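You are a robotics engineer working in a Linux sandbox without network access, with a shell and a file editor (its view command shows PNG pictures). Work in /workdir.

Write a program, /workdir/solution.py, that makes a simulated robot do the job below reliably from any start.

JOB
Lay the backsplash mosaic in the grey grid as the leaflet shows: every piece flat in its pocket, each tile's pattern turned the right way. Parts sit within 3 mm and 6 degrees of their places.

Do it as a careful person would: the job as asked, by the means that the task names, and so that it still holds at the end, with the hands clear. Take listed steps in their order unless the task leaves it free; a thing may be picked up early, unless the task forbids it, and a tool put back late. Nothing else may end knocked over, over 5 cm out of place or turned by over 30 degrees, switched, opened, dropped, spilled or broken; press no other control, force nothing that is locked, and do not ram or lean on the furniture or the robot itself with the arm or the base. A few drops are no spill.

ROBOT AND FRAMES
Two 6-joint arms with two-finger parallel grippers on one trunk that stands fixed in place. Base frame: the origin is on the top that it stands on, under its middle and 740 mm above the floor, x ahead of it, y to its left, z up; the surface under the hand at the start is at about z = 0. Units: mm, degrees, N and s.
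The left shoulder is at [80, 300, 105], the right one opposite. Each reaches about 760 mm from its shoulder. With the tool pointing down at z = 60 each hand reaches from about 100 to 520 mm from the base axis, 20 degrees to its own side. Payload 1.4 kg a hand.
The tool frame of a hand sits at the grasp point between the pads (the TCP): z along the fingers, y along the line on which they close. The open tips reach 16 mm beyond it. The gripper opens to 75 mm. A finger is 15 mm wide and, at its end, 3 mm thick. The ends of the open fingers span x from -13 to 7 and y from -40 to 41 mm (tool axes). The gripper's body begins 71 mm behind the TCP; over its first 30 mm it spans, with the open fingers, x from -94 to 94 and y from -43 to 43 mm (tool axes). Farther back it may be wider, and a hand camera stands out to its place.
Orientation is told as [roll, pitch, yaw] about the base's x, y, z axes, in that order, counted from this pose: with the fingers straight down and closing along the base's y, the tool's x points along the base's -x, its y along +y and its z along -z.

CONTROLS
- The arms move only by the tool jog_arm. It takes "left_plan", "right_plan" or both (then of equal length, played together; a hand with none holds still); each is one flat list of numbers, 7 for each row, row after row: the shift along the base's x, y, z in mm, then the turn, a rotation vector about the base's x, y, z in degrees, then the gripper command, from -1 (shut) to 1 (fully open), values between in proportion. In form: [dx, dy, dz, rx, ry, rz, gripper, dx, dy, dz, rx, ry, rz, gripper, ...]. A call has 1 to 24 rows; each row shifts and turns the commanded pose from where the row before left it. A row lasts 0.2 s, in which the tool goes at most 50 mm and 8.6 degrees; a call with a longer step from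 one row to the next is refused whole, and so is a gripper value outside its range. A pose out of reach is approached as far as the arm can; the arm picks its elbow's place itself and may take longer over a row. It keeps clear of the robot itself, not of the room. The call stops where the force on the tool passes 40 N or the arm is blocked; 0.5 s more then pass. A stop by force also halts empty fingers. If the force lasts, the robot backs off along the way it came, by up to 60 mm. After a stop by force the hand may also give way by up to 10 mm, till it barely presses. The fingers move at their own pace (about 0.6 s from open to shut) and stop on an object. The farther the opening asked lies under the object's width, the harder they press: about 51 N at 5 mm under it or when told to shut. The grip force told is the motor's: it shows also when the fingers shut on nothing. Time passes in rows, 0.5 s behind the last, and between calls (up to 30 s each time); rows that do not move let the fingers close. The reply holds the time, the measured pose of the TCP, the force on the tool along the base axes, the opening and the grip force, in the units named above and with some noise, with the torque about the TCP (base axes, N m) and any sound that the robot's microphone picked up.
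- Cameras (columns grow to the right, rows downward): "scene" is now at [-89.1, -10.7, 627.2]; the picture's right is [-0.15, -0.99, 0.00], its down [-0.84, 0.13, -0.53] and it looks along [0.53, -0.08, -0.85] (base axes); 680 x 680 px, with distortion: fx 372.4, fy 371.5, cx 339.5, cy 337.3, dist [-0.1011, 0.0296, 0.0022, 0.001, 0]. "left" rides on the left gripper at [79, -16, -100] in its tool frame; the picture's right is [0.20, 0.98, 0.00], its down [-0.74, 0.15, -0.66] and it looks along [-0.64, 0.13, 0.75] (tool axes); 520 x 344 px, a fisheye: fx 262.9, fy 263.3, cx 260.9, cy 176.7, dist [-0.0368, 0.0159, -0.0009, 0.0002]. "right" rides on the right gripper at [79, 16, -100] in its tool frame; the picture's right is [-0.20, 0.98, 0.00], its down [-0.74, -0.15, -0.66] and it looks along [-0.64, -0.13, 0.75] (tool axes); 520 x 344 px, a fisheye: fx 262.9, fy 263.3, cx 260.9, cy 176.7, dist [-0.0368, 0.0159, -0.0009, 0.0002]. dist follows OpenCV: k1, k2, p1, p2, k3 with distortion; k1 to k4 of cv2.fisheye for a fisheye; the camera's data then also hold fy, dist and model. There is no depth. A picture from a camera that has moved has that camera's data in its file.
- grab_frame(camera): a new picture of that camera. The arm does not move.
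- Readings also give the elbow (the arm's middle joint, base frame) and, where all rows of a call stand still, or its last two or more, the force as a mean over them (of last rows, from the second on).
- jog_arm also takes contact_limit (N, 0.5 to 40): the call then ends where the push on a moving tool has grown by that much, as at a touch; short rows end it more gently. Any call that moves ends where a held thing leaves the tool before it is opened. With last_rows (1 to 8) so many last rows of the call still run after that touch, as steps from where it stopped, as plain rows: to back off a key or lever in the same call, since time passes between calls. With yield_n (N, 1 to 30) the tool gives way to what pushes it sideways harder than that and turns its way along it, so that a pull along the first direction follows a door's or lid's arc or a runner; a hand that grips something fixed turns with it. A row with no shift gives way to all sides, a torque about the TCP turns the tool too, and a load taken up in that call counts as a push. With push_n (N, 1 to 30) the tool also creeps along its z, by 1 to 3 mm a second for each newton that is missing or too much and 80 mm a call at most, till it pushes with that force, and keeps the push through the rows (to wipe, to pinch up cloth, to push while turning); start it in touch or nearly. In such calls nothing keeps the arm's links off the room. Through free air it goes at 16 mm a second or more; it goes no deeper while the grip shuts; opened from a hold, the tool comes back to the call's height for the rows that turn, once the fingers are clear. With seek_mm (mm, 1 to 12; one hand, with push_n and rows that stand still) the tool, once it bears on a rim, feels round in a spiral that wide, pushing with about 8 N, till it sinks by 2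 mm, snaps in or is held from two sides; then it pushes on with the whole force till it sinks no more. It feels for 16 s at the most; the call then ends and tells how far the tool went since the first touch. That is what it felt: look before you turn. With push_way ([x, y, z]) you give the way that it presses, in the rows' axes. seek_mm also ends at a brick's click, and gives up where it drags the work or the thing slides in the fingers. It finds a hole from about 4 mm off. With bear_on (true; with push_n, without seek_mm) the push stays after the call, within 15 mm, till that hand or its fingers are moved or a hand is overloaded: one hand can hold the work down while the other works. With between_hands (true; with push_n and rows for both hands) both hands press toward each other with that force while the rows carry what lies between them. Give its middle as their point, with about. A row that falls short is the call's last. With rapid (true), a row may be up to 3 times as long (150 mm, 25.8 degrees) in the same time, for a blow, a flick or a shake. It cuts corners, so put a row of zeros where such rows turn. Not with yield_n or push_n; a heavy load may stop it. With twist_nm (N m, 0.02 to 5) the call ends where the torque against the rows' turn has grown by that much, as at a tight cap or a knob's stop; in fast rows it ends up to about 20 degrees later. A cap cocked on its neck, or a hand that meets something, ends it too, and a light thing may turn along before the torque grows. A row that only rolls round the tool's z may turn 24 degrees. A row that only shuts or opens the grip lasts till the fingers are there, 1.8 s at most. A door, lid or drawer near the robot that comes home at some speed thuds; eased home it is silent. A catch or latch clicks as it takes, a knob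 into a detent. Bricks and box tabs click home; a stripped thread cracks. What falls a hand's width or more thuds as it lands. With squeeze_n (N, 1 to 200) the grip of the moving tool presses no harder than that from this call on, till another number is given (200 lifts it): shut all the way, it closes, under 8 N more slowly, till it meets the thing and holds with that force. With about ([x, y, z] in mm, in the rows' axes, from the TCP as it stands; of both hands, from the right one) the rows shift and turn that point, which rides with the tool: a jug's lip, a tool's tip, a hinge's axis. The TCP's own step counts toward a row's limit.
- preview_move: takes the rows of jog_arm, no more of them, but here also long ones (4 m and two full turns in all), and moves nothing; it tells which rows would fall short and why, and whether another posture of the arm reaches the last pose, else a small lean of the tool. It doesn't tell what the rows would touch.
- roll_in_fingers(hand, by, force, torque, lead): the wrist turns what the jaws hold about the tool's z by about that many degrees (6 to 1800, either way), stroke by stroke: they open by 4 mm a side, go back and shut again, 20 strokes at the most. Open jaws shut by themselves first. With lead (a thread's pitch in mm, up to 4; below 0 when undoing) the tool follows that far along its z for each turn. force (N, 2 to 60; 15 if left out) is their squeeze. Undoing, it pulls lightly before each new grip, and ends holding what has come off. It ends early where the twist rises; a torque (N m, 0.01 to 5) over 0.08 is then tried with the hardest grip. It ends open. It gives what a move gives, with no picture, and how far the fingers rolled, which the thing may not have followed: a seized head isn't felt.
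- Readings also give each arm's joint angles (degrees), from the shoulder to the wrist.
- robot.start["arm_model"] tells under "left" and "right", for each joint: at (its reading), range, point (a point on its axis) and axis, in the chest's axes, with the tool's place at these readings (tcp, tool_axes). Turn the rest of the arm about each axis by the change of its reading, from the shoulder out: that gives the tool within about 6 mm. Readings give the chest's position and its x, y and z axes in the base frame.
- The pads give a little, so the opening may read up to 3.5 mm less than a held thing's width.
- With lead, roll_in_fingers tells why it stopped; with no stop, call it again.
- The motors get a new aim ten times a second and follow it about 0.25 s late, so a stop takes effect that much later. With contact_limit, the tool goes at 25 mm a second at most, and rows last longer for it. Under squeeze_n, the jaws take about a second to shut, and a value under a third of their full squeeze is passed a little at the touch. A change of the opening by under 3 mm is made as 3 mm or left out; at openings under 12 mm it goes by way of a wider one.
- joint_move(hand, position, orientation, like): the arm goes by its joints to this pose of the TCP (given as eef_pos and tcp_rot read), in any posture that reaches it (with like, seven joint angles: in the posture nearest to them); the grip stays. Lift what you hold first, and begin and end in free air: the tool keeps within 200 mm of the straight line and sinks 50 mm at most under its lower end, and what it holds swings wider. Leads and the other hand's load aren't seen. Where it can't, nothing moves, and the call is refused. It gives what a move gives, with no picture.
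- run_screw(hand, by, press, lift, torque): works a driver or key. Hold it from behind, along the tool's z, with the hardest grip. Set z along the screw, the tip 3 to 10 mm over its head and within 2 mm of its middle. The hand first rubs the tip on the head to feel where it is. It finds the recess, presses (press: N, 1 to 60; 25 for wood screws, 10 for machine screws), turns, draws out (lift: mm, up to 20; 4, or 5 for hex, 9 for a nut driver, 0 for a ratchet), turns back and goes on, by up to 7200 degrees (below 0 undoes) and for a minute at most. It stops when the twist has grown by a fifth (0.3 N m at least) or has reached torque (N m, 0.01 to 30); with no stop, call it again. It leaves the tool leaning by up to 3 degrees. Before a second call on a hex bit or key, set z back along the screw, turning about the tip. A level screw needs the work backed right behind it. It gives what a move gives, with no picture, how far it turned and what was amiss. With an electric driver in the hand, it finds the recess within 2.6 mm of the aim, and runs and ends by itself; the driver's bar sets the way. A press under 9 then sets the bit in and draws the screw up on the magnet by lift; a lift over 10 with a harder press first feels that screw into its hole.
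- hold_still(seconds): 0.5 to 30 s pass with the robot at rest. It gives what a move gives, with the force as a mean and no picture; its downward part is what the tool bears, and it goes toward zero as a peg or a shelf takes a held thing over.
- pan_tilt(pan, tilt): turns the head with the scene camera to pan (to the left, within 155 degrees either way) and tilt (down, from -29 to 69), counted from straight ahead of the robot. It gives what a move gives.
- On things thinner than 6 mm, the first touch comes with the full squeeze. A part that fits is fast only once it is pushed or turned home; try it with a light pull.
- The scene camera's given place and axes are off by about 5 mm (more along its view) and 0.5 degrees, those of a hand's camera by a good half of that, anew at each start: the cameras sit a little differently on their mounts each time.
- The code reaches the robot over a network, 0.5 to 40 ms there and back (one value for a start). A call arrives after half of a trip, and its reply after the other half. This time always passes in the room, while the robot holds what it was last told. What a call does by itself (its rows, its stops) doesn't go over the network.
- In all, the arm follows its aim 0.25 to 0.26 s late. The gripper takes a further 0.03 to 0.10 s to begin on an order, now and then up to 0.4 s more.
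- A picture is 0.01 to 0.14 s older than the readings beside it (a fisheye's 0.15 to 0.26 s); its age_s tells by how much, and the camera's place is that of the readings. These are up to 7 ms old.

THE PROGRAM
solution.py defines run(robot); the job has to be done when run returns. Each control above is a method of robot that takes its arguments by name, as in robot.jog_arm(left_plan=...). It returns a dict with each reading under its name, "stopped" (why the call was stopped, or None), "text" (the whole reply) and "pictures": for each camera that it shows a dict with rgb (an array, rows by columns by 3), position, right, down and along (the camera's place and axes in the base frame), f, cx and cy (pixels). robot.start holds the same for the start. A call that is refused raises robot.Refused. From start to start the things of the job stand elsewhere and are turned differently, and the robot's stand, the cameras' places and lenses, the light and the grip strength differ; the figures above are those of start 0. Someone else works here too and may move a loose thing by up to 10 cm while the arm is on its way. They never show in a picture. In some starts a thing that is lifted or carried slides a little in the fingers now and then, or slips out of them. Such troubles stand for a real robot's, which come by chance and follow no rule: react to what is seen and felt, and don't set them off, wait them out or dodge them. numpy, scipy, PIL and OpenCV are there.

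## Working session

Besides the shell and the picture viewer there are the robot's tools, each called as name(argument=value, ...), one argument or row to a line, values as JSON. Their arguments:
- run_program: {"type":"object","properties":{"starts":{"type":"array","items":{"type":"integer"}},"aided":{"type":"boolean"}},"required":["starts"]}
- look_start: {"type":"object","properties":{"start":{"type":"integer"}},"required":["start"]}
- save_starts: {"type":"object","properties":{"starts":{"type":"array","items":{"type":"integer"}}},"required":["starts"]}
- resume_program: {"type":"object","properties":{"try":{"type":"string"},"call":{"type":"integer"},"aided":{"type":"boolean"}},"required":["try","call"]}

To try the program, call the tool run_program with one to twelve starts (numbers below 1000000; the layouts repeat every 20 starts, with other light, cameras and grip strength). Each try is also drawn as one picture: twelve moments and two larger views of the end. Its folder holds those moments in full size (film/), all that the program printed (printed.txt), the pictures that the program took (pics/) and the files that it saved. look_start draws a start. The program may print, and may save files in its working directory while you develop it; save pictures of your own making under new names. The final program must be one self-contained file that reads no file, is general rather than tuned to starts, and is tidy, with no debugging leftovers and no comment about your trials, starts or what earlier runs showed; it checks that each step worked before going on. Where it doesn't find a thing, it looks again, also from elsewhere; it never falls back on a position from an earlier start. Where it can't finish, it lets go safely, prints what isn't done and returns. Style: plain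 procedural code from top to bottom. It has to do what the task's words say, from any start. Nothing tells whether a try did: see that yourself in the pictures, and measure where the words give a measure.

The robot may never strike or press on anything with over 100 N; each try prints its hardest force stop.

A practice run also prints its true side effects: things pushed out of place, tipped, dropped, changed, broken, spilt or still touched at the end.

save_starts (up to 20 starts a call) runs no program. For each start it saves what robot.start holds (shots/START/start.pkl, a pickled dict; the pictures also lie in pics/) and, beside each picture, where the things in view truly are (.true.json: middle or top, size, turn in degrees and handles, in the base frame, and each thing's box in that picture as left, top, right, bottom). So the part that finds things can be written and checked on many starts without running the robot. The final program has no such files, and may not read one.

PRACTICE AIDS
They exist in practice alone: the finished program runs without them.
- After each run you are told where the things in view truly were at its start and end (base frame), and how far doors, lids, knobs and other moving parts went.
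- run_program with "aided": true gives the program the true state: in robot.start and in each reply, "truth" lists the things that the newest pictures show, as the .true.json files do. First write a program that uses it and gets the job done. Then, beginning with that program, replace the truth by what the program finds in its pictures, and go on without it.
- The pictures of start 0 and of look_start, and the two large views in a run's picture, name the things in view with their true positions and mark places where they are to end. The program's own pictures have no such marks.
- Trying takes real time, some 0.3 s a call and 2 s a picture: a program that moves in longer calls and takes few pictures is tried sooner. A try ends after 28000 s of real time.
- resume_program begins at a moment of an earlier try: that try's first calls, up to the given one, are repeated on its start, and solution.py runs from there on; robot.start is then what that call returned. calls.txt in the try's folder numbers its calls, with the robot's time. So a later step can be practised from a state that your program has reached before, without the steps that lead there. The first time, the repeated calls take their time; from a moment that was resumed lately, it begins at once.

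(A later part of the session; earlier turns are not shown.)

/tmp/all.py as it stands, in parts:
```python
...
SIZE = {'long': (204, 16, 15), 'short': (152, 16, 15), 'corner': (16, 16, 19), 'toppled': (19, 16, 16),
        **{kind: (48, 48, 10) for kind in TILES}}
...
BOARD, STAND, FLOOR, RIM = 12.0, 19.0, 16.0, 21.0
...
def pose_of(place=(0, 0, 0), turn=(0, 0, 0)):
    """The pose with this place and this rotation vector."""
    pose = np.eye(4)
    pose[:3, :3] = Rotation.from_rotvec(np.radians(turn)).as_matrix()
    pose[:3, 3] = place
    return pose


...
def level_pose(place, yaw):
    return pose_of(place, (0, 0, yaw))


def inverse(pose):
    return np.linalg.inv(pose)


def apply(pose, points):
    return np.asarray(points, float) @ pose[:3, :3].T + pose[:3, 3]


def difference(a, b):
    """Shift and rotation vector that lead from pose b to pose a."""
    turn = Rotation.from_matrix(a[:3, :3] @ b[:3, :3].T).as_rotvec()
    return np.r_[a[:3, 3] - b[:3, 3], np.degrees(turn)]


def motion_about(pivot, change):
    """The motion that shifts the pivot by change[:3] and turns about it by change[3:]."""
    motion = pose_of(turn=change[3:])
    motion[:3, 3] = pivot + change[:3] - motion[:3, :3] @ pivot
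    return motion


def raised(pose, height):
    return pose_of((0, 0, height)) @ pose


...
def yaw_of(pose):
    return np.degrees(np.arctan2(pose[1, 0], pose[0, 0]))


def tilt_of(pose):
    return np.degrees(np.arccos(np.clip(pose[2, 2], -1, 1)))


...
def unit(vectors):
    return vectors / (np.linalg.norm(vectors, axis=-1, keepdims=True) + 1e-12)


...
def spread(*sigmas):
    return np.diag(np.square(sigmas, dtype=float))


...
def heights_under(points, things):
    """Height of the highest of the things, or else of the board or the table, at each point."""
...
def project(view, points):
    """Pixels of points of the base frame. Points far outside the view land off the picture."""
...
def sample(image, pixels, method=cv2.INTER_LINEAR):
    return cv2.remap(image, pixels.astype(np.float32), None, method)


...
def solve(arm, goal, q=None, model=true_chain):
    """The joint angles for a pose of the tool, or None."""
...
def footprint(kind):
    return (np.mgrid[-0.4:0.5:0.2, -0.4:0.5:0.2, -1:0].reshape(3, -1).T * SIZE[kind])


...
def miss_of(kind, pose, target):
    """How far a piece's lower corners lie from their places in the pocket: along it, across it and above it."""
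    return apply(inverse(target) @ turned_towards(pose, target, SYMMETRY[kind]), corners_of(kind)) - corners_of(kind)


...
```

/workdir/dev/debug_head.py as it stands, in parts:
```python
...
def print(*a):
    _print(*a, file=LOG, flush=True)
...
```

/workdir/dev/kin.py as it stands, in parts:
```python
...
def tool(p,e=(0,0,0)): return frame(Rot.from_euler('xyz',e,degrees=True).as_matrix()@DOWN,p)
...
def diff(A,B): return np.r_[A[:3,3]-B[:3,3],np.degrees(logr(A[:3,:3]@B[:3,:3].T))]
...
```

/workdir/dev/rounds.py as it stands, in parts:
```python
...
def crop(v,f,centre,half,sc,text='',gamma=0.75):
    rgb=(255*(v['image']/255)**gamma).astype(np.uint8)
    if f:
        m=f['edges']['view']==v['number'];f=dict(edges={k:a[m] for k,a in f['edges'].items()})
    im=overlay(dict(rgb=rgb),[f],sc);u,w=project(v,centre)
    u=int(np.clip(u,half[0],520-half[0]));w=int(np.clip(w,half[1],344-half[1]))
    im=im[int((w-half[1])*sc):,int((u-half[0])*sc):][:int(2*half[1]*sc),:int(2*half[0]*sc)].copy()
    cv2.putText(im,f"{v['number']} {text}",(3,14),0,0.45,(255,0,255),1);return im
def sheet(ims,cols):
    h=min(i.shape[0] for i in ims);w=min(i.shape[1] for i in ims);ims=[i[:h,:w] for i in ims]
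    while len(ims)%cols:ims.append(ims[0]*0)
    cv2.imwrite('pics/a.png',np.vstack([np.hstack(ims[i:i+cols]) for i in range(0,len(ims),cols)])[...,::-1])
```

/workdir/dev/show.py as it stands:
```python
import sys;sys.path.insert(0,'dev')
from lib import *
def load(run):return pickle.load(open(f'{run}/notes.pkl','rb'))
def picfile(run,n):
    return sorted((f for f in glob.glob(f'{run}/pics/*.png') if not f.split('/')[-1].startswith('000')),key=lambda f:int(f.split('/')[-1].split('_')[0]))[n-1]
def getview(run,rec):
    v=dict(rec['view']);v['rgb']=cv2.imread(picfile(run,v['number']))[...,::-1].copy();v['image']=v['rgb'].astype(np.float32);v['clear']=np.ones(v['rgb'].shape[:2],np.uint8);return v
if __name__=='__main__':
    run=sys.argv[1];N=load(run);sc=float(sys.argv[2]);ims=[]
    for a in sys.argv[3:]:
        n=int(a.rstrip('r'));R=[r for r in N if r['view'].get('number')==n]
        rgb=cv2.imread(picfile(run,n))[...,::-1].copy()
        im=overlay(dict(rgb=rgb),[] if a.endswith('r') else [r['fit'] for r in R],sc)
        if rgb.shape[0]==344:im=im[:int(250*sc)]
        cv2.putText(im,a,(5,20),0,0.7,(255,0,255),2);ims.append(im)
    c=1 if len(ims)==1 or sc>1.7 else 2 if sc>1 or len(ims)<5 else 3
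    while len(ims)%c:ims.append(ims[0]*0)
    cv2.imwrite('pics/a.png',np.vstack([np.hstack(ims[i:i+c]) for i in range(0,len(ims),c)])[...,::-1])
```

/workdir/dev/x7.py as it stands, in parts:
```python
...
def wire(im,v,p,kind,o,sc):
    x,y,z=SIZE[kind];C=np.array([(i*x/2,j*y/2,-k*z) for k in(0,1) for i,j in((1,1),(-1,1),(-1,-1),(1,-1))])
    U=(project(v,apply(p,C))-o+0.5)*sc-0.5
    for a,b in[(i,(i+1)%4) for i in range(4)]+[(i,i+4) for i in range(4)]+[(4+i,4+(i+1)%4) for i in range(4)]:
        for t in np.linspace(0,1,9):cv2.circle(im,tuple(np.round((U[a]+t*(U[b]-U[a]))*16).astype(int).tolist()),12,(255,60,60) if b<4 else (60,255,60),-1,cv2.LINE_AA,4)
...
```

```bash
cd /workdir; for s in 26 29 31 32; do grep -v "settle\|  #[0-9]\|survey" runs/014_start$s/log.txt | sed 's/np.float64//g; s/  */ /g; s/True/T/g; s/False/F/g' | awk '/^short piece/{p=1} /^corner/{p=0} p' | grep -v "locate\|faults\|examine" | python3 -c "
import sys,re
out=''
for l in sys.stdin:
    l=l.strip()
    if 'piece at' in l: print(out);out='$s '+l.split(', 5')[0][:42].replace(' piece at','')
    elif l.startswith(('hand','slid','close')):
        m=re.match(r'(\w+\??)( [TF])? \(?([\d.]+)\)? \[([^\]]*)\]',l);d=m[4].split();out+=' | %s%s %s x%s'%(m[1][0],(m[2] or '').strip(),m[3],d[0])+(' z%s p%s'%(d[2],d[4]) if m[1][0]=='s' else '')
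    elif l.startswith('SEAT'):out+=' || '+l[5:]
print(out)"; done
```

```text
26 short (0, 114) ('left', 0, 0 | c 0.99 x-0.48 | hT 0.74 x0.58 | s 0.91 x1.51 z-3.13 p1.48 | hF 1.0 x-0.02 | hF 0.81 x0.02 | hF 0.86 x-0.01 || short 0.09 [ 0.11 -0.02] [ 0.43 -0.19 0.29 -0.33]
26 short (0, -114) ('right', 0, 0, 2 | c 1.0 x-0.28 | hT 0.9 x2.26 | hF 0.92 x-0. | hF 0.89 x0. || short 1.86 [ 2.53 -0.18] [ 0.02 -0.32 4.04 3.7 ]
26 short (0, -114) ('right', 0, 0, 6 | c 1.0 x0.25 | hT 0.8 x-0.09 | hF 0.76 x0.01 | hF 0.98 x0.01 || short 0.36 [-0.49 0.19] [ 0.07 -0.23 0.09 -0.22]
26 long (88, 0) ('right', 0, 0, 6.0) | c 1.0 x0.2 | hT 0.55 x-0.09 | s 0.7 x-0.09 z0.02 p0.09 | hF 0.88 x0.68 | hF 0.95 x0.36 || long 0.3 [-0.4 -0.23] [ 0.09 -0.07 0. -0.16]
26 long (-88, 0) ('left', 0, 0, 3.7) | c 1.0 x0.44 | hT 0.79 x-0.11 | hF 0.93 x1.8 | hF 0.96 x-0.05 | hF 0.87 x1.17 | hF 0.91 x1.07 || long 0.2 [-0.28 -0.12] [0.27 0.17 0.28 0.18]

29 short (0, 114) ('left', 0, 0 | c 0.98 x-0.04 | hT 0.94 x1.82 | hF 0.92 x-0.01 | hF 0.98 x0. | hF 1.0 x0. || short 0.27 [-0.37 -0.37] [ 0.32 -0.03 0.2 -0.14]
29 short (0, -114) ('right', 0, 0, 2 | c 0.95 x-0.52 | hT 0.93 x0.41 | hF 1.0 x0.12 | hF 0.98 x0. | hF 1.0 x0. || short 0.36 [ 0.5 -0. ] [-0.08 -0.21 -0.22 -0.35]
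29 long (88, 0) ('right', 0, 0 | c 0.92 x0.01 | hT 1.0 x-0.06 | hF 0.95 x0.92 | hF 0.98 x-0. | hF 0.76 x0.63 || long 0.31 [ 0.35 -0.37] [ 0. -0.23 0.25 0.02]
29 long (-88, 0) ('left', 0, 0, 2.7) | c 0.98 x-0.39 | hT 0.45 x1.12 | s 0.98 x3.25 z2.47 p7.02 | hF 0.95 x1.61 | hF 0.83 x-0.72 | hF 0.81 x-0.73 || long 0.36 [ 0.2 -0.62] [ 0.29 -0.68 0.6 -0.37]

31 short (0, 114) ('left', 0, 0 | c 1.0 x-0.37 | hT 0.91 x-1.16 | hF 0.96 x-0. | hF 1.0 x0. || short 0.28 [-0.38 -0.18] [ 0.32 -0.09 0.14 -0.28]
31 short (0, -114) ('right', 0, 0, 2 | c 1.0 x-0.27 | hT 0.84 x-2.29 | hF 0.86 x-0.04 | hF 1.0 x0.06 || short 0.26 [-0.36 0.12] [ 0.06 -0.11 0.02 -0.15]
31 long (88, 0) ('right', 0, 0, 7.3) || long 360.89 [-395.4 86.98] [3.04 2.55 2.91 2.42]
31 long (88, 0) ('right', 0, 0, 7.3) | c 1.0 x0.34 | hT 0.85 x2.39 | hF 0.57 x-0.01 | hF 0.93 x0. || long 0.22 [0.12 0.17] [-0.04 -0.12 0.07 -0.02]
31 long (-88, 0) ('left', -7, 0 | c 0.95 x0.06 | hT 0.58 x0.42 | s 0.98 x1.01 z-5.05 p-0.69 | hF 0.98 x0.3 | hF 0.98 x0.18 || long 0.2 [-0.27 -0.04] [ 0.1 -0.39 0.44 -0.05]

32 short (0, 114) ('left', 0, 0, 4.8 | c 0.99 x-0.65 | hT 0.73 x0.67 | s 1.0 x1.63 z-2.74 p1.8 | hF 1.0 x0.02 | hF 0.95 x0.03 || short 0.35 [-0.16 -0.64] [ 0.14 -0.2 0.06 -0.28]
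32 short (0, -114) ('right', 0, 0, 2 | c 1.0 x0.44 | hT 0.89 x0.14 | hF 1.0 x-0.05 | hF 1.0 x0.06 || short 0.28 [ 0.05 -0.45] [ 0.13 -0.24 0.08 -0.3 ]
32 long (88, 0) ('right', 0, 0, 6.0) | c 1.0 x0.28 | hT 0.84 x-0.07 | hF 0.81 x0.22 | hF 0.9 x0.03 | hF 0.91 x0.32 || long 0.06 [-0.07 0.04] [ 0.07 0.02 -0.01 -0.05]
32 long (-88, 0) ('left', 0, 0, 3.4) | c 0.99 x-0.67 | hT 0.75 x1.15 | hF 0.83 x2.29 | hF 0.89 x0.16 | hF 0.86 x0.31 || long 0.43 [-0.57 -0.08] [0.2 0. 0.31 0.12]
```

```bash
cd /workdir; cat > dev/cube3.py <<'E'
import sys;sys.path.insert(0,'dev')
from rounds import *
from itertools import permutations
P=dict(flat=6.3,tau=0.06,blur=0.7,w=0.4,dark=0.4,span=5.8,occ=0,side=0.5,prior=0.002,count=200,rounds=10,far=1.0)
@lru_cache(None)
def probes(kind,flat,w,span):
    half,points,normals=np.array(SIZE[kind])/2,[],[]
    for (up,out,along),i,j,k in product(permutations(np.eye(3)),(-1,1),(-1,1),(-1,1)):
        across=out@half-8+flat+w*np.array([1,-1,-3.5,-6,-8.5])[:,None,None]
        lengths=(along@half-8+span)*np.array([0.2,0.55,0.9])[:,None]
        points.append(i*up*half+j*out*across+k*along*lengths-(0,0,half[2]));normals.append(i*up)
    return np.array(points),np.array(normals)
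def corner_scores(views,kind,turns,places):
    points,normals=probes(kind,P['flat'],P['w'],P['span'])
    total=weights=0
    for view in views:
        eye=view['pose'][:3,3];n=normals@turns.transpose(0,2,1)
        facing=(n*unit(eye-places[:,None]-points[:,0,1]@turns.transpose(0,2,1))).sum(2)
        weight=np.clip((facing-0.15)/0.35,0,1)*(P['side']+(1-P['side'])*np.maximum(n[...,2],0)**2)
        a,b=np.nonzero(weight)
        X=points[b].reshape(len(b),-1,3)@turns[a].transpose(0,2,1)+places[a,None]
        U=project(view,X);S=np.vstack([sample(view['tones'],U[i:i+30000]) for i in range(0,len(U),30000)]).reshape(len(b),5,3,4)
        g=-np.diff(S[...,:3].mean(2),axis=1)/(P['w']*np.array([2,2.5,2.5,2.5])[:,None])
        g[:,0,0]=np.maximum(g[:,0,0],-(1-P['dark'])*g[:,0,0])
        g=(g*g).sum(2);g=g/(g+P['tau']**2)
        w=weight[a,b]*(S[...,3].min((1,2))>0.9)
        total=total+np.bincount(a,w*(g[:,0]-g[:,2:].mean(1)),len(places));weights=weights+np.bincount(a,w,len(places))
    return total/(weights+2*len(views))
def prepare(v):
    im=v['rgb'].astype(np.float32)
    v['tones']=np.dstack([cv2.GaussianBlur((np.log(im+15)@np.array([[0.33,0.33,0.33],[.6,-.6,0],[.3,.3,-.6]]).T).astype(np.float32),None,P['blur']),v['clear']]).astype(np.float32)
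    return v
def fit_corner(views,things,kind,pose,covariance,seed=0):
    rng,root=np.random.default_rng(seed),np.linalg.cholesky(covariance);half=np.array(SIZE[kind])/2
    ground=heights_under(apply(pose,footprint(kind)),things).min();ground=ground-0.2 if ground>BOARD else -np.inf
    fine=np.minimum(0.5,np.array([1.2,1.2,1.2,6,6,5])/np.sqrt(np.diag(covariance)));count=int(P['count'])
    def value(x):
        turns=Rotation.from_rotvec(x[:,3:],degrees=True).as_matrix()@pose[:3,:3]
        low=pose[2,3]+x[:,2]-turns[:,2,2]*half[2]-np.abs(turns[:,2])@(half-1.5)-1.5
        x[:,2]+=np.maximum(ground-low,0)
        return corner_scores(views,kind,turns,pose[:3,3]+x[:,:3])-P['prior']*(np.linalg.solve(root,x.T)**2).sum(0)
    x=(rng.normal(size=(3*count,6))*np.linspace(0.2,1.2,3*count)[:,None])@root.T;v=value(x)
    for k in range(int(P['rounds'])):
        best=np.argsort(-v)[:int(3+30*0.7**k)]
        y=x[rng.choice(best,count)]+rng.normal(size=(count,6))@root.T*fine*0.76**k
        v=np.r_[v[best],value(y)];x=np.vstack([x[best],y])
    return motion_about(pose[:3,3],x[np.argmax(v)])@pose,v.max()
E
cat > dev/y9.py <<'E'
import sys;sys.path.insert(0,'dev')
from cube3 import *
import multiprocessing as mp
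BAD='26:216 26:227 26:251 26:256 26:262 26:277 26:290 26:305 26:318 29:216 29:225 29:249 29:255 29:279 29:285 29:296 29:305 31:248 31:267 31:276 31:285 31:297 31:326 32:225 32:234 32:242 32:248 32:257 32:263 32:273'.split()
D=[c for c in pickle.load(open('keep/cubes.pkl','rb')) if c['label']=='placed']
for c in D:c['V']=[v for v in c['views'] if v['located']][:5];c['bad']=c['name'][3:] in BAD;del c['views']
D=[c for c in D if len(c['V'])>=3]
def one(a):
    k,params=a;P.update(params);c=D[k];p0=level_pose(np.r_[c['pose'][:2,3],35],yaw_of(c['pose']));out=[]
    A=[prepare(dict(v)) for v in c['V']]
    for sub in([A[:3],A[-3:]] if len(A)>4 else [A[:3]]) if not params.get('all') else [A]:
        p,sp=fit_corner(sub,c['things'],'corner',p0,spread(2.5,2.5,2,13,13,4))
        out.append((c['bad'],p[2,3]-35,tilt_of(p),sp,np.abs(miss_of('corner',p,p0)[:,2]).max(),k))
    return out
def evaluate(pool,params):
    R=np.array([r for rs in pool.map(one,[(k,params) for k in range(len(D))]) for r in rs]);g,b=R[R[:,0]==0],R[R[:,0]==1]
    auc=lambda x,y:np.mean(x[:,None]>y)
    obj=np.mean(np.minimum(g[:,2],12))+4*np.std(np.clip(g[:,1],-2,2))+60*(1-auc(b[:,4],g[:,4]))+0.5*np.mean(np.maximum(12-b[:,2],0))
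    return obj,'tilt %.1f p90 %.1f z %.2f+-%.2f | bad tilt p10 %.1f | miss good %s bad %s auc %.3f score min %.2f mean %.2f'%(g[:,2].mean(),np.percentile(g[:,2],90),g[:,1].mean(),g[:,1].std(),np.percentile(b[:,2],10),np.sort(g[:,4])[-4:].round(1),np.sort(b[:,4])[:4].round(1),auc(b[:,4],g[:,4]),R[:,3].min(),R[:,3].mean()),R
if __name__=='__main__':
  with mp.Pool(2) as pool:
    best=dict(P);best.update({a.split('=')[0]:float(a.split('=')[1]) for a in sys.argv[2:]});t=time.time();bo,txt,R=evaluate(pool,best);print('base %.2f'%bo,txt,round(time.time()-t),flush=True)
    print([(D[int(r[5])]['name'],r[4].round(1),r[2].round()) for r in R if (r[4]>1.8)!=r[0]])
    for item in sys.argv[1].split():
        k,vs=item.split('=')
        for v in vs.split(','):
            o,txt,_=evaluate(pool,dict(best,**{k:float(v)}));print(k,v,'%.2f'%o,txt,flush=True)
            if o<bo-0.1:bo=o;best[k]=float(v)
    print(best)
E
export OMP_NUM_THREADS=1 OPENBLAS_NUM_THREADS=1; timeout 575 python3 dev/y9.py "all=1 count=400 side=0.3,0.8 blur=0.5,1 prior=0.005" | sed 's/np.float64//g'
```

```text
base 7.43 tilt 3.8 p90 7.7 z 0.28+-0.36 | bad tilt p10 7.1 | miss good [3.2 3.2 5.2 5.4] bad [1.5 1.5 1.7 2.1] auc 0.970 score min 0.25 mean 0.44 25
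[('12/25:251', (5.4), (15.0)), ('14/26:242', (3.2), (12.0)), ('14/26:256', (1.5), (6.0)), ('14/26:271', (2.6), (9.0)), ('14/26:284', (5.2), (19.0)), ('14/26:299', (3.2), (9.0)), ('14/26:313', (2.0), (7.0)), ('14/29:189', (2.7), (8.0)), ('14/29:207', (2.1), (6.0)), ('14/31:178', (1.9), (8.0)), ('14/31:188', (1.9), (6.0)), ('14/31:305', (2.5), (8.0)), ('14/31:314', (2.8), (8.0)), ('14/32:248', (1.7), (5.0)), ('14/32:248', (1.5), (5.0))]
all 1 4.39 tilt 2.5 p90 4.8 z 0.15+-0.20 | bad tilt p10 6.9 | miss good [1.4 1.4 1.4 1.7] bad [0.8 2.1 2.4 3. ] auc 0.991 score min 0.28 mean 0.42
count 400 4.63 tilt 2.5 p90 5.1 z 0.15+-0.23 | bad tilt p10 6.8 | miss good [1.6 1.7 1.8 1.9] bad [0.7 2.2 2.5 2.8] auc 0.990 score min 0.28 mean 0.42
side 0.3 3.76 tilt 2.0 p90 3.9 z 0.08+-0.20 | bad tilt p10 7.0 | miss good [0.9 1.1 1.2 1.6] bad [0.9 2.4 2.4 2.5] auc 0.995 score min 0.29 mean 0.44
side 0.8 5.03 tilt 3.1 p90 5.5 z 0.26+-0.24 | bad tilt p10 8.2 | miss good [1.5 1.6 1.8 2.5] bad [1.1 2.3 2.9 3. ] auc 0.992 score min 0.27 mean 0.41
blur 0.5 5.38 tilt 1.8 p90 3.4 z 0.09+-0.21 | bad tilt p10 6.4 | miss good [1.  1.1 1.1 1.7] bad [0.2 0.8 1.8 2.2] auc 0.969 score min 0.30 mean 0.45
blur 1 3.63 tilt 1.9 p90 3.9 z 0.07+-0.18 | bad tilt p10 7.2 | miss good [1.2 1.2 1.4 1.4] bad [0.7 2.2 2.3 2.6] auc 0.993 score min 0.26 mean 0.40
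prior 0.005 4.10 tilt 2.0 p90 4.2 z 0.08+-0.18 | bad tilt p10 6.6 | miss good [1.3 1.3 1.3 1.4] bad [0.7 1.7 2.2 2.3] auc 0.991 score min 0.26 mean 0.40
{'flat': 6.3, 'tau': 0.06, 'blur': 1.0, 'w': 0.4, 'dark': 0.4, 'span': 5.8, 'occ': 0, 'side': 0.3, 'prior': 0.002, 'count': 200, 'rounds': 10, 'far': 1.0, 'all': 1.0}
```

```bash
cd /workdir; sed -i "s/blur=0.7,w=0.4,dark=0.4,span=5.8,occ=0,side=0.5/blur=0.85,w=0.4,dark=0.4,span=5.8,occ=0,side=0.3/" dev/cube3.py; cat > dev/y10.py <<'E'
import sys;sys.path.insert(0,'dev')
from cube3 import *
D=pickle.load(open('keep/cubes.pkl','rb'));rng=np.random.default_rng(0)
for c in [c for c in D if c['label']=='loose']+[c for c in D if c['label']=='placed'][:22]:
    V=[prepare(dict(v)) for v in c['views']][:5];p0=c['pose']
    cov=spread(3,3,3,10,10,8)
    p,s=fit_corner(V,c['things'],'corner',p0,cov)
    T=[fit_corner(V,c['things'],'toppled',raised(p,-1.5)@level_pose((0,0,0),a),cov) for a in(0,90)]
    F=[fit_corner(V,c['things'],'corner',pose_of((28*np.cos(a),28*np.sin(a),0))@p0,spread(4,4,4,14,14,20))[1] for a in(0,2,4)]
    one=[fit_corner([v],c['things'],'corner',level_pose(np.r_[p[:2,3],round(p0[2,3])],yaw_of(p)),spread(2,2,.2,.5,.5,2)) for v in V]
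    print(c['name'],c['label'][0],len(V),'%.2f'%s,'z %.1f tilt %.0f'%(p[2,3]-p0[2,3],tilt_of(p)),'top',np.array([t[1]-s for t in T]),'false',np.array(F),'one',np.array([o[1] for o in one]),np.array([o[0][:2,3] for o in one]).std(0))
E
export OMP_NUM_THREADS=1 OPENBLAS_NUM_THREADS=1; python3 dev/y10.py | sed 's/  */ /g'
```

```text
12/21:172 l 5 0.43 z -0.4 tilt 6 top [-0.08 -0.05] false [0.04 0.06 0.06] one [0.35 0.36 0.56 0.58 0.63] [0.36 0.93]
12/21:179 l 5 0.46 z -0.2 tilt 4 top [-0.13 -0.05] false [0.04 0.11 0.1 ] one [0.55 0.57 0.45 0.51 0.57] [0.71 0.35]
12/21:185 l 5 0.54 z 0.3 tilt 2 top [-0.18 -0.08] false [0.03 0.03 0.04] one [0.55 0.47 0.58 0.66 0.54] [0.26 0.21]
12/21:212 l 5 0.52 z -0.6 tilt 1 top [-0.11 -0.15] false [0.01 0.01 0.02] one [0.65 0.62 0.66 0.53 0.34] [0.49 0.55]
12/25:186 l 5 0.54 z -0.9 tilt 0 top [-0.13 -0.07] false [0.08 0.05 0.09] one [0.53 0.58 0.61 0.53 0.49] [0.34 0.48]
12/25:193 l 5 0.50 z -0.3 tilt 4 top [-0.12 -0.07] false [0.01 0.11 0.02] one [0.53 0.63 0.53 0.55 0.26] [0.55 0.26]
12/25:210 l 5 0.46 z -1.0 tilt 2 top [-0.1 -0.08] false [0.02 0.03 0.03] one [0.35 0.55 0.58 0.61 0.46] [0.24 1.04]
12/25:217 l 5 0.42 z -0.7 tilt 2 top [-0.06 -0.07] false [0.07 0.03 0.01] one [0.42 0.46 0.49 0.53 0.51] [0.26 1.11]
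12/40:230 l 5 0.56 z -0.4 tilt 1 top [-0.15 -0.13] false [0.04 0.02 0.04] one [0.55 0.66 0.62 0.63 0.59] [0.39 0.74]
12/40:237 l 5 0.01 z 2.2 tilt 8 top [0.02 0.03] false [0.07 0. 0. ] one [0.02 0. 0.1 0.1 0.05] [3.05 2.63]
12/40:259 l 5 0.39 z -3.1 tilt 8 top [ 0.13 -0.08] false [0.02 0.09 0.1 ] one [0.43 0.5 0.41 0.31 0.51] [0.86 1.86]
12/40:265 l 5 0.53 z -0.7 tilt 2 top [-0.12 -0.16] false [0.06 0.04 0.03] one [0.46 0.6 0.58 0.62 0.47] [0.34 0.27]
12/43:179 l 5 0.58 z -0.1 tilt 1 top [-0.16 -0.14] false [0.08 0.51 0.01] one [0.6 0.63 0.6 0.59 0.55] [0.28 0.08]
12/43:186 l 5 0.55 z -0.6 tilt 2 top [-0.16 -0.13] false [0.03 0.03 0.03] one [0.49 0.58 0.55 0.57 0.58] [0.43 0.2 ]
12/43:204 l 5 0.39 z -1.4 tilt 9 top [-0.11 0.05] false [0.09 0.07 0.06] one [0.43 0.43 0.35 0.38 0.42] [1.25 0.68]
12/43:210 l 5 0.52 z -0.2 tilt 0 top [-0.14 -0.11] false [0.05 0.03 0.01] one [0.39 0.52 0.58 0.64 0.53] [0.32 0.45]
12/21:195 p 5 0.39 z -0.1 tilt 1 top [-0.09 -0.08] false [0.09 0.06 0.1 ] one [0.33 0.36 0.46 0.57 0.5 ] [1.58 0.87]
12/21:205 p 5 0.48 z -0.1 tilt 1 top [-0.11 -0.11] false [0.03 0.1 0.13] one [0.49 0.51 0.6 0.46 0.5 ] [0.2 0.4]
12/21:221 p 5 0.51 z 0.3 tilt 1 top [-0.1 -0.14] false [0.07 0.08 0.14] one [0.51 0.52 0.55 0.65 0.52] [0.27 0.37]
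12/25:203 p 5 0.41 z -0.1 tilt 1 top [-0.07 -0.12] false [0.09 0.08 0.12] one [0.46 0.45 0.54 0.51 0.43] [0.69 0.51]
12/25:231 p 5 0.33 z -0.2 tilt 0 top [-0.03 -0.04] false [0.07 0.08 0.11] one [0.27 0.3 0.47 0.41 0.45] [0.5 0.76]
12/25:241 p 5 0.45 z 0.5 tilt 2 top [-0.1 -0.06] false [0.05 0.1 0.13] one [0.46 0.41 0.46 0.6 0.46] [0.28 0.31]
12/25:251 p 5 0.28 z 0.4 tilt 5 top [-0.03 -0.03] false [0.07 0.28 0.1 ] one [0.31 0.31 0.26 0.51 0.48] [0.61 2.82]
12/40:252 p 5 0.49 z -0.0 tilt 1 top [-0.12 -0.08] false [0.11 0.1 0.11] one [0.48 0.54 0.53 0.54 0.63] [0.23 0.52]
12/43:197 p 5 0.46 z 0.2 tilt 4 top [-0.06 -0.12] false [0.07 0.08 0.12] one [0.43 0.54 0.53 0.51 0.48] [0.32 0.38]
12/43:224 p 5 0.43 z -0.1 tilt 1 top [-0.09 -0.09] false [0.04 0.16 0.15] one [0.38 0.46 0.55 0.38 0.5 ] [0.22 0.42]
12/43:235 p 5 0.54 z 0.3 tilt 1 top [-0.16 -0.2 ] false [0.06 0.06 0.07] one [0.55 0.61 0.54 0.64 0.55] [0.3 0.31]
12/43:244 p 3 0.35 z 0.1 tilt 3 top [-0.05 0.06] false [0.1 0.15 0.14] one [0.55 0.22 0.43] [0.42 0.44]
14/26:178 p 5 0.37 z -0.1 tilt 0 top [-0.06 -0.02] false [0.1 0.06 0.11] one [0.41 0.39 0.5 0.41 0.48] [1.38 0.51]
14/26:188 p 5 0.37 z -0.2 tilt 0 top [-0.09 -0.01] false [0.04 0.13 0.14] one [0.21 0.34 0.57 0.48 0.49] [0.55 0.66]
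14/26:198 p 5 0.35 z -0.1 tilt 1 top [-0.06 -0.07] false [0.09 0.07 0.12] one [0.41 0.42 0.52 0.54 0.22] [1.64 1.45]
14/26:208 p 4 0.38 z -0.1 tilt 1 top [-0.09 -0.04] false [0.17 0.27 0.13] one [0.26 0.28 0.62 0.62] [1.21 1.46]
14/26:216 p 5 0.29 z 0.9 tilt 14 top [ 0.03 -0.01] false [0.05 0.06 0.11] one [0.34 0.23 0.3 0.29 0.42] [1.69 1.96]
14/26:227 p 5 0.41 z 1.0 tilt 8 top [-0.11 -0.03] false [0.05 0.13 0.13] one [0.35 0.45 0.45 0.46 0.44] [0.68 0.79]
14/26:242 p 5 0.38 z 0.2 tilt 3 top [-0.12 -0.09] false [0.09 0.06 0.12] one [0.39 0.26 0.3 0.63 0.5 ] [0.99 1.14]
14/26:251 p 4 0.51 z 2.1 tilt 20 top [-0.13 -0.12] false [0.13 0.31 0.08] one [0.47 0.38 0.55 0.45] [0.62 1.16]
14/26:256 p 5 0.32 z 0.8 tilt 13 top [ 0.01 -0.01] false [0.08 0.08 0.13] one [0.35 0.27 0.35 0.32 0.39] [1.06 0.77]
14/26:262 p 5 0.44 z 0.8 tilt 7 top [-0.09 -0.05] false [0.12 0.11 0.14] one [0.39 0.44 0.44 0.5 0.48] [0.44 0.52]
```

```bash
cd /workdir; cat > dev/y11.py <<'E'
import sys;sys.path.insert(0,'dev')
from cube3 import *
from x7 import wire
D=pickle.load(open('keep/cubes.pkl','rb'));ims=[];half=36;sc=3.6
for c in D:
    if not any(c['name'].endswith(a) for a in sys.argv[1:]):continue
    V=[prepare(dict(v,image=v['rgb'].astype(np.float32))) for v in c['views']][:5];p0=c['pose'];cov=spread(3,3,3,10,10,8)
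    p,s=fit_corner(V,c['things'],'corner',p0,cov)
    F=[(s,'corner',p)]+[fit_corner(V,c['things'],'toppled',raised(p,-1.5)@level_pose((0,0,0),a),cov)[::-1][:1]+('toppled',fit_corner(V,c['things'],'toppled',raised(p,-1.5)@level_pose((0,0,0),a),cov)[0]) for a in(0,90)]
    s,kind,p=max(F,key=lambda f:f[0]);print(c['name'],kind,s,p[:3,3],p0[:3,3],tilt_of(p),[v['located'] for v in V])
    row=[]
    for v in V:
        im=crop(v,None,p[:3,3]-(0,0,8),(half,half),sc,c['name'],0.6);u,w=project(v,p[:3,3]-(0,0,8))
        wire(im,v,p,kind,np.array([int(np.clip(u,half,520-half))-half,int(np.clip(w,half,344-half))-half]),sc);row.append(im)
    ims+=row+[row[0]*0]*(5-len(row))
sheet(ims,5)
E
python3 dev/y11.py 40:259 43:204 25:251 43:244; grep -n "corner" runs/012_start40/log.txt | tail -12 | cut -c1-140
```

```text
12/25:251 corner 0.28418297653798197 [ 249.61 -228.59   35.39] [ 249.25 -228.04   35.  ] 5.0669359056796575 [True, True, True, True, True]
12/40:259 toppled 0.5153720359103553 [ 474.69 -347.85   15.6 ] [ 472.87 -348.62   19.06] 1.0339161790799716 [True, False, False, False, True]
12/43:204 toppled 0.4422486810317887 [ 467.31 -373.17   15.72] [ 466.37 -373.2    19.04] 7.179803011529284 [True, False, False, False, True]
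12/43:244 toppled 0.410412712516512 [ 196.2  -224.39   34.73] [ 195.13 -225.33   35.  ] 10.633270224682834 [True, True, True]
819:corner piece at (88, -114) ('right', -22, 0, 15.9) [ 471. -348.] t 1795.1 # 257
822:   locate corner 0.82 0.88 [ 0.3  -0.57  1.27 -0.32  0.7   6.92] 20.3 0.9 19.1
832:  ROUND loose corner [259, 260, 261, 262, 263] 0.53 [ 3.18  0.81 -3.16 -0.01 -0.   -0.25] [ 476.05 -347.81   15.9 ]
833:corner piece at (88, -114) ('right', 0, 0, 16.1) [ 427. -182.] t 1828.7 # 263
836:   locate corner 0.83 1.0 [-0.49 -2.03 -1.18  0.45  0.33 -4.98] 29.8 1.0 30.9
842:  ROUND loose corner [265, 266, 267, 268, 269] 0.79 [-0.46  0.18  0.73 -0.03  0.04 -1.05] [ 425.26 -183.67   31.68]
843:corner piece at (88, -114) ('right', -22, 0, 15.9) [ 473. -349.] t 1857.7 # 269
883:corner piece at (88, -114) ('right', 0, 0, 4.2) [ 425. -184.] t 1933.7 # 278
891:corner piece at (88, -114) ('left', 30, 180, 38.8) [421. 130.] t 1976.2 # 282
898:   examine corner 0.86 [  4.69 -85.88   0.39  -1.97   1.22  86.75] [425.4   44.61  31.44] 2.1 [284, 285, 286] [True, False, True]
902:   examine corner 0.85 [ 0.4   0.11 -0.28  1.24  2.16  4.85] [425.79  44.72  31.16] 1.8 [287, 288] [True, True]
903:corner piece at (88, -114) ('right', -22, 0, 13.7) [426.  45.] t 2033.5 # 288
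```

View /workdir/pics/a.png

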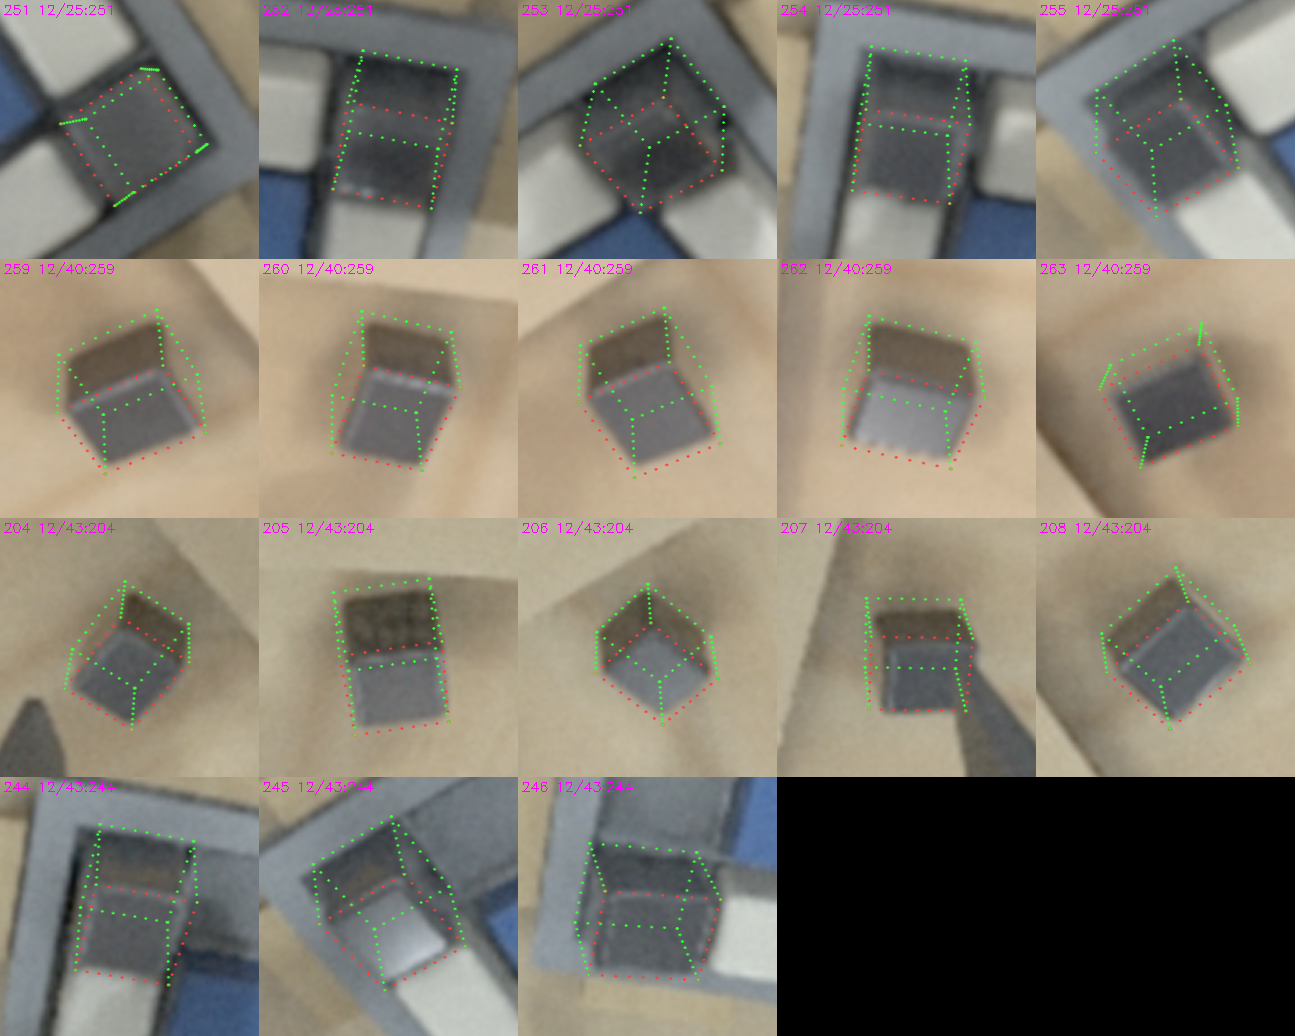

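```bash
cd /workdir; ls shots/0 shots/0/pics; python3 - <<'E'
import json,glob
for s in range(20):
    seen=set()
    for f in glob.glob(f'shots/{s}/pics/*.true.json'):
        T=json.load(open(f));T=T.get('things',T) if isinstance(T,dict) else T
        for t in T:
            if 'corner' in t['name'] and tuple(t['centre']) not in seen:
                seen.add(tuple(t['centre']));print(s,{k:v for k,v in t.items() if k not in('box','name')})
E
```

```text
shots/0:
pics
start.pkl

shots/0/pics:
000_left.json
000_left.png
000_left.true.json
000_right.json
000_right.png
000_right.true.json
000_scene.json
000_scene.png
000_scene.true.json
7 {'centre': [431.0, 27.0, 22.0], 'size': [16.0, 16.0, 19.0], 'yaw': 136.0, 'tilt': 0, 'foot_top_z': [12.0, 31.0]}
14 {'centre': [422.0, 36.0, 22.0], 'size': [16.0, 16.0, 19.0], 'yaw': -98.0, 'tilt': 0, 'foot_top_z': [12.0, 31.0]}
```

```bash
cd /workdir; cat > dev/y12.py <<'E'
import sys;sys.path.insert(0,'dev')
from rounds import *
for run in ['runs/014_start26']:
    seen=set();last=None
    for r in load(run):
        for v in r['views']:
            if v['number'] in seen: continue
            seen.add(v['number'])
            T=v.get('truth') or []
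            s=''.join(t['name'][0] for t in T)
            if s!=last:print(v['number'],s)
            last=s
print(T[0])
E
python3 dev/y12.py | head -20; python3 - <<'E'
import json,glob,pickle
for s in (7,14):
    for f in glob.glob(f'/workdir/shots/{s}/pics/*.true.json'):
        T=json.load(open(f));T=T.get('things',T) if isinstance(T,dict) else T
        print(f[-22:],''.join(t['name'][0] for t in T))
E
```

```text
2 byybgrrgbyyblsls
{'name': 'blue tile', 'centre': [337.0, -193.0, 21.0], 'size': [48.0, 48.0, 10.0], 'yaw': 90.0, 'tilt': 0, 'foot_top_z': [16.0, 26.0]}
cs/000_scene.true.json bybgrrgbyyblslsc
cs/000_right.true.json bybgrrgbyyblslsc
ics/000_left.true.json bybgrrgbyyblslsc
cs/000_scene.true.json bybgrrgbyyblslsc
cs/000_right.true.json bybgrrgbyyblslsc
ics/000_left.true.json bybgrrgbyyblslsc
```

```bash
cd /workdir; cat > dev/y13.py <<'E'
import sys;sys.path.insert(0,'dev')
from cube3 import *
for run in sorted(glob.glob('runs/014_*')):
    N=load(run);arm=None;line='';k=0
    for r in N:
        if r['tag']=='grid':arm=r['arm']
        if r['tag']=='corner' and r['caller'] in('fit','pick'):
            v=prepare(mk(run,r['view'],arm));p0=r['start'];tool=v['pose']@inverse(arm['mount'])
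            old=(r['fit']['motion']@p0,r['fit']['share']) if r['fit'] else (p0,0)
            if r['caller']=='pick':
                if line:print(line)
                k+=1
                if k>8:break
                p,s=fit_corner([v],r['things'],'corner',p0,spread(2,2,.2,.5,.5,2));d=difference(inverse(tool)@p,inverse(tool)@old[0])
                line='%s:%d z%.0f close %.2f/%.2f d(%.1f %.1f %.1f) hand'%(run[-2:],v['number'],p0[2,3],s,old[1],d[0],d[1],d[5]);ref=None
            else:
                axes=np.kron(np.eye(2),tool[:3,:3]);ref=inverse(tool)@p0 if ref is None else ref
                p,s=fit_corner([v],r['things'],'corner',tool@ref,axes@spread(1,.2,.2,.3,.5,.3)@axes.T)
                line+=' | %.2f %.1f (%.1f)'%(s,(inverse(tool)@p-ref)[0,3],(inverse(tool)@old[0]-ref)[0,3])
E
export OMP_NUM_THREADS=1 OPENBLAS_NUM_THREADS=1; python3 dev/y13.py | cut -c1-200
```

```text
26:171 z31 close 0.61/0.98 d(0.2 -0.4 0.5) hand | 0.32 -0.2 (0.2) | 0.25 0.1 (0.2) | 0.25 0.0 (0.2) | 0.28 -0.1 (0.2) | 0.25 0.2 (0.2) | 0.23 0.1 (0.1)
26:184 z31 close 0.47/0.83 d(1.4 -0.4 2.5) hand | 0.19 0.5 (0.1) | 0.13 -0.6 (0.2) | 0.17 0.0 (0.1)
26:194 z31 close 0.63/1.00 d(-0.0 -0.4 1.1) hand | 0.26 -0.3 (-0.2) | 0.26 -0.5 (-0.2) | 0.20 -0.2 (-0.1)
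26:204 z31 close 0.57/0.99 d(0.3 0.1 -0.4) hand | 0.19 -0.1 (0.3) | 0.17 -0.1 (0.3) | 0.19 0.1 (0.3)
26:212 z35 close 0.42/1.00 d(1.0 -0.7 0.2) hand | 0.17 1.3 (0.9) | 0.31 1.5 (0.9) | 0.16 0.7 (0.8)
26:221 z35 close 0.52/0.98 d(0.4 0.0 -0.1) hand | 0.10 -2.3 (-0.2) | 0.08 -1.3 (-0.2) | 0.11 -1.4 (-0.2) | 0.10 -0.4 (-0.2) | 0.21 -1.9 (-0.3)
26:232 z35 close 0.61/0.83 d(0.4 0.5 -0.1) hand | 0.26 -0.1 (0.4) | 0.25 -0.1 (0.3) | 0.22 0.3 (0.5) | 0.26 -0.1 (0.3) | 0.26 -0.1 (0.2) | 0.31 0.7 (0.4) | 0.27 -0.1 (0.4) | 0.26 -0.1 (0.3) | 0.27 0.8
26:247 z35 close 0.59/1.00 d(0.6 0.3 0.1) hand | 0.17 0.4 (0.0) | 0.23 0.4 (0.1) | 0.16 0.9 (0.1)
29:150 z31 close 0.71/0.81 d(-0.3 -0.4 -1.1) hand | 0.15 -1.0 (-0.9) | 0.31 -0.2 (-0.9) | 0.20 -1.7 (-0.9)
29:160 z31 close 0.61/0.85 d(0.2 -0.2 -0.1) hand | 0.31 -0.2 (0.3) | 0.36 0.1 (0.3) | 0.28 0.4 (0.3)
29:169 z31 close 0.62/0.94 d(0.3 0.0 0.1) hand | 0.34 1.8 (1.5) | 0.32 1.6 (1.5) | 0.28 1.9 (1.5)
29:185 z32 close 0.64/0.83 d(0.3 -0.1 -0.3) hand | 0.27 -0.7 (-0.3) | 0.29 -0.7 (-0.3) | 0.28 -0.6 (-0.3)
29:194 z35 close 0.48/0.81 d(0.5 -0.2 -1.0) hand | 0.24 0.1 (-0.4) | 0.22 -0.4 (-0.4) | 0.37 -0.5 (-0.4)
29:203 z35 close 0.47/1.00 d(0.7 -1.0 0.3) hand | 0.33 -0.6 (-0.0) | 0.33 -0.7 (-0.1) | 0.29 0.7 (-0.1)
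29:212 z35 close 0.58/1.00 d(0.2 -0.9 0.3) hand | 0.30 -1.7 (-1.8) | 0.31 -1.6 (-1.8) | 0.34 -1.4 (-2.0)
29:221 z35 close 0.58/0.83 d(0.3 0.1 -0.3) hand | 0.26 -0.2 (0.3) | 0.28 -0.2 (0.3) | 0.21 -0.0 (0.3)
31:174 z31 close 0.65/1.00 d(0.1 -0.0 -0.5) hand | 0.23 0.5 (-0.0) | 0.24 0.4 (-0.0) | 0.22 -0.6 (-0.0)
31:184 z31 close 0.60/0.92 d(0.5 -0.5 1.1) hand | 0.17 0.1 (0.8) | 0.11 0.3 (0.8) | 0.17 0.7 (0.7)
31:197 z33 close 0.67/1.00 d(0.2 0.1 0.1) hand | 0.29 -0.4 (0.0) | 0.30 -0.4 (0.0) | 0.28 -0.2 (0.1)
31:210 z32 close 0.56/0.94 d(0.6 0.2 -0.7) hand | 0.40 1.0 (1.0) | 0.38 1.2 (1.0) | 0.19 -1.6 (1.0)
31:217 z35 close 0.51/0.89 d(0.8 -0.7 -0.7) hand | 0.21 0.8 (-0.9) | 0.21 0.6 (-0.9) | 0.31 -0.3 (-0.8) | 0.21 2.1 (-0.8)
31:227 z35 close 0.51/0.88 d(0.4 -0.1 0.3) hand | 0.14 0.1 (0.0) | 0.11 1.1 (-0.0) | 0.16 -0.5 (-0.0) | 0.13 1.3 (0.0) | 0.15 -0.5 (-0.0) | 0.10 -0.2 (0.0) | 0.25 -1.6 (-0.1)
31:240 z35 close 0.49/1.00 d(0.5 -1.1 -2.5) hand | 0.18 -0.6 (-0.2) | 0.17 -0.5 (-0.2) | 0.18 -0.6 (-0.2) | 0.31 -0.2 (-0.3) | 0.16 -0.6 (-0.2) | 0.24 0.3 (-0.2) | 0.20 -1.7 (-0.3)
31:253 z35 close 0.56/1.00 d(0.8 0.4 -0.6) hand | 0.22 0.9 (0.3) | 0.21 0.5 (2.0) | 0.21 0.9 (2.1) | 0.20 0.8 (2.3) | 0.21 0.9 (2.1) | 0.22 0.8 (2.2) | 0.24 0.7 (0.2)
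32:152 z31 close 0.49/0.79 d(0.2 0.1 -1.0) hand | 0.24 -1.1 (-1.0) | 0.19 -0.2 (-0.9) | 0.14 -3.3 (-1.0)
32:162 z31 close 0.55/0.85 d(0.5 -0.5 2.8) hand | 0.28 -0.4 (0.1) | 0.27 -0.4 (0.1) | 0.17 -0.1 (0.1)
32:172 z31 close 0.63/1.00 d(0.2 0.1 -0.4) hand | 0.29 0.3 (0.8) | 0.30 0.2 (0.9) | 0.22 0.4 (0.8) | 0.28 0.1 (0.8) | 0.27 0.2 (0.8) | 0.19 0.3 (0.9) | 0.28 0.2 (0.8) | 0.29 0.3 (0.8) | 0.20 0.1 (0.8)
32:185 z32 close 0.51/0.90 d(0.3 -0.8 2.2) hand | 0.28 0.4 (1.3) | 0.23 0.5 (1.3) | 0.18 0.3 (1.3) | 0.25 0.5 (1.3) | 0.22 0.3 (1.3) | 0.18 0.5 (1.3) | 0.24 0.4 (1.3) | 0.25 0.3 (1.3) | 0.21 0.4 (1.3)
32:198 z31 close 0.55/0.96 d(0.2 -0.0 -1.4) hand | 0.27 0.0 (0.5) | 0.29 -0.1 (0.6) | 0.22 -0.2 (0.6) | 0.25 0.1 (0.5) | 0.28 -0.2 (0.5) | 0.21 0.0 (0.6) | 0.28 -0.2 (0.6) | 0.24 -0.1 (0.5) | 0.18 0.0
32:212 z31 close 0.55/0.87 d(0.4 -0.3 0.9) hand | 0.26 -1.2 (-0.4) | 0.26 -1.2 (-0.5) | 0.18 -1.1 (-0.6)
32:221 z35 close 0.33/1.00 d(0.4 -2.8 -1.5) hand | 0.21 -0.5 (-0.3) | 0.25 -0.6 (-0.4) | 0.16 -0.2 (-0.4)
32:230 z35 close 0.43/1.00 d(0.0 0.1 0.7) hand | 0.29 0.1 (0.7) | 0.29 -0.0 (0.8) | 0.16 -0.0 (0.4)
```

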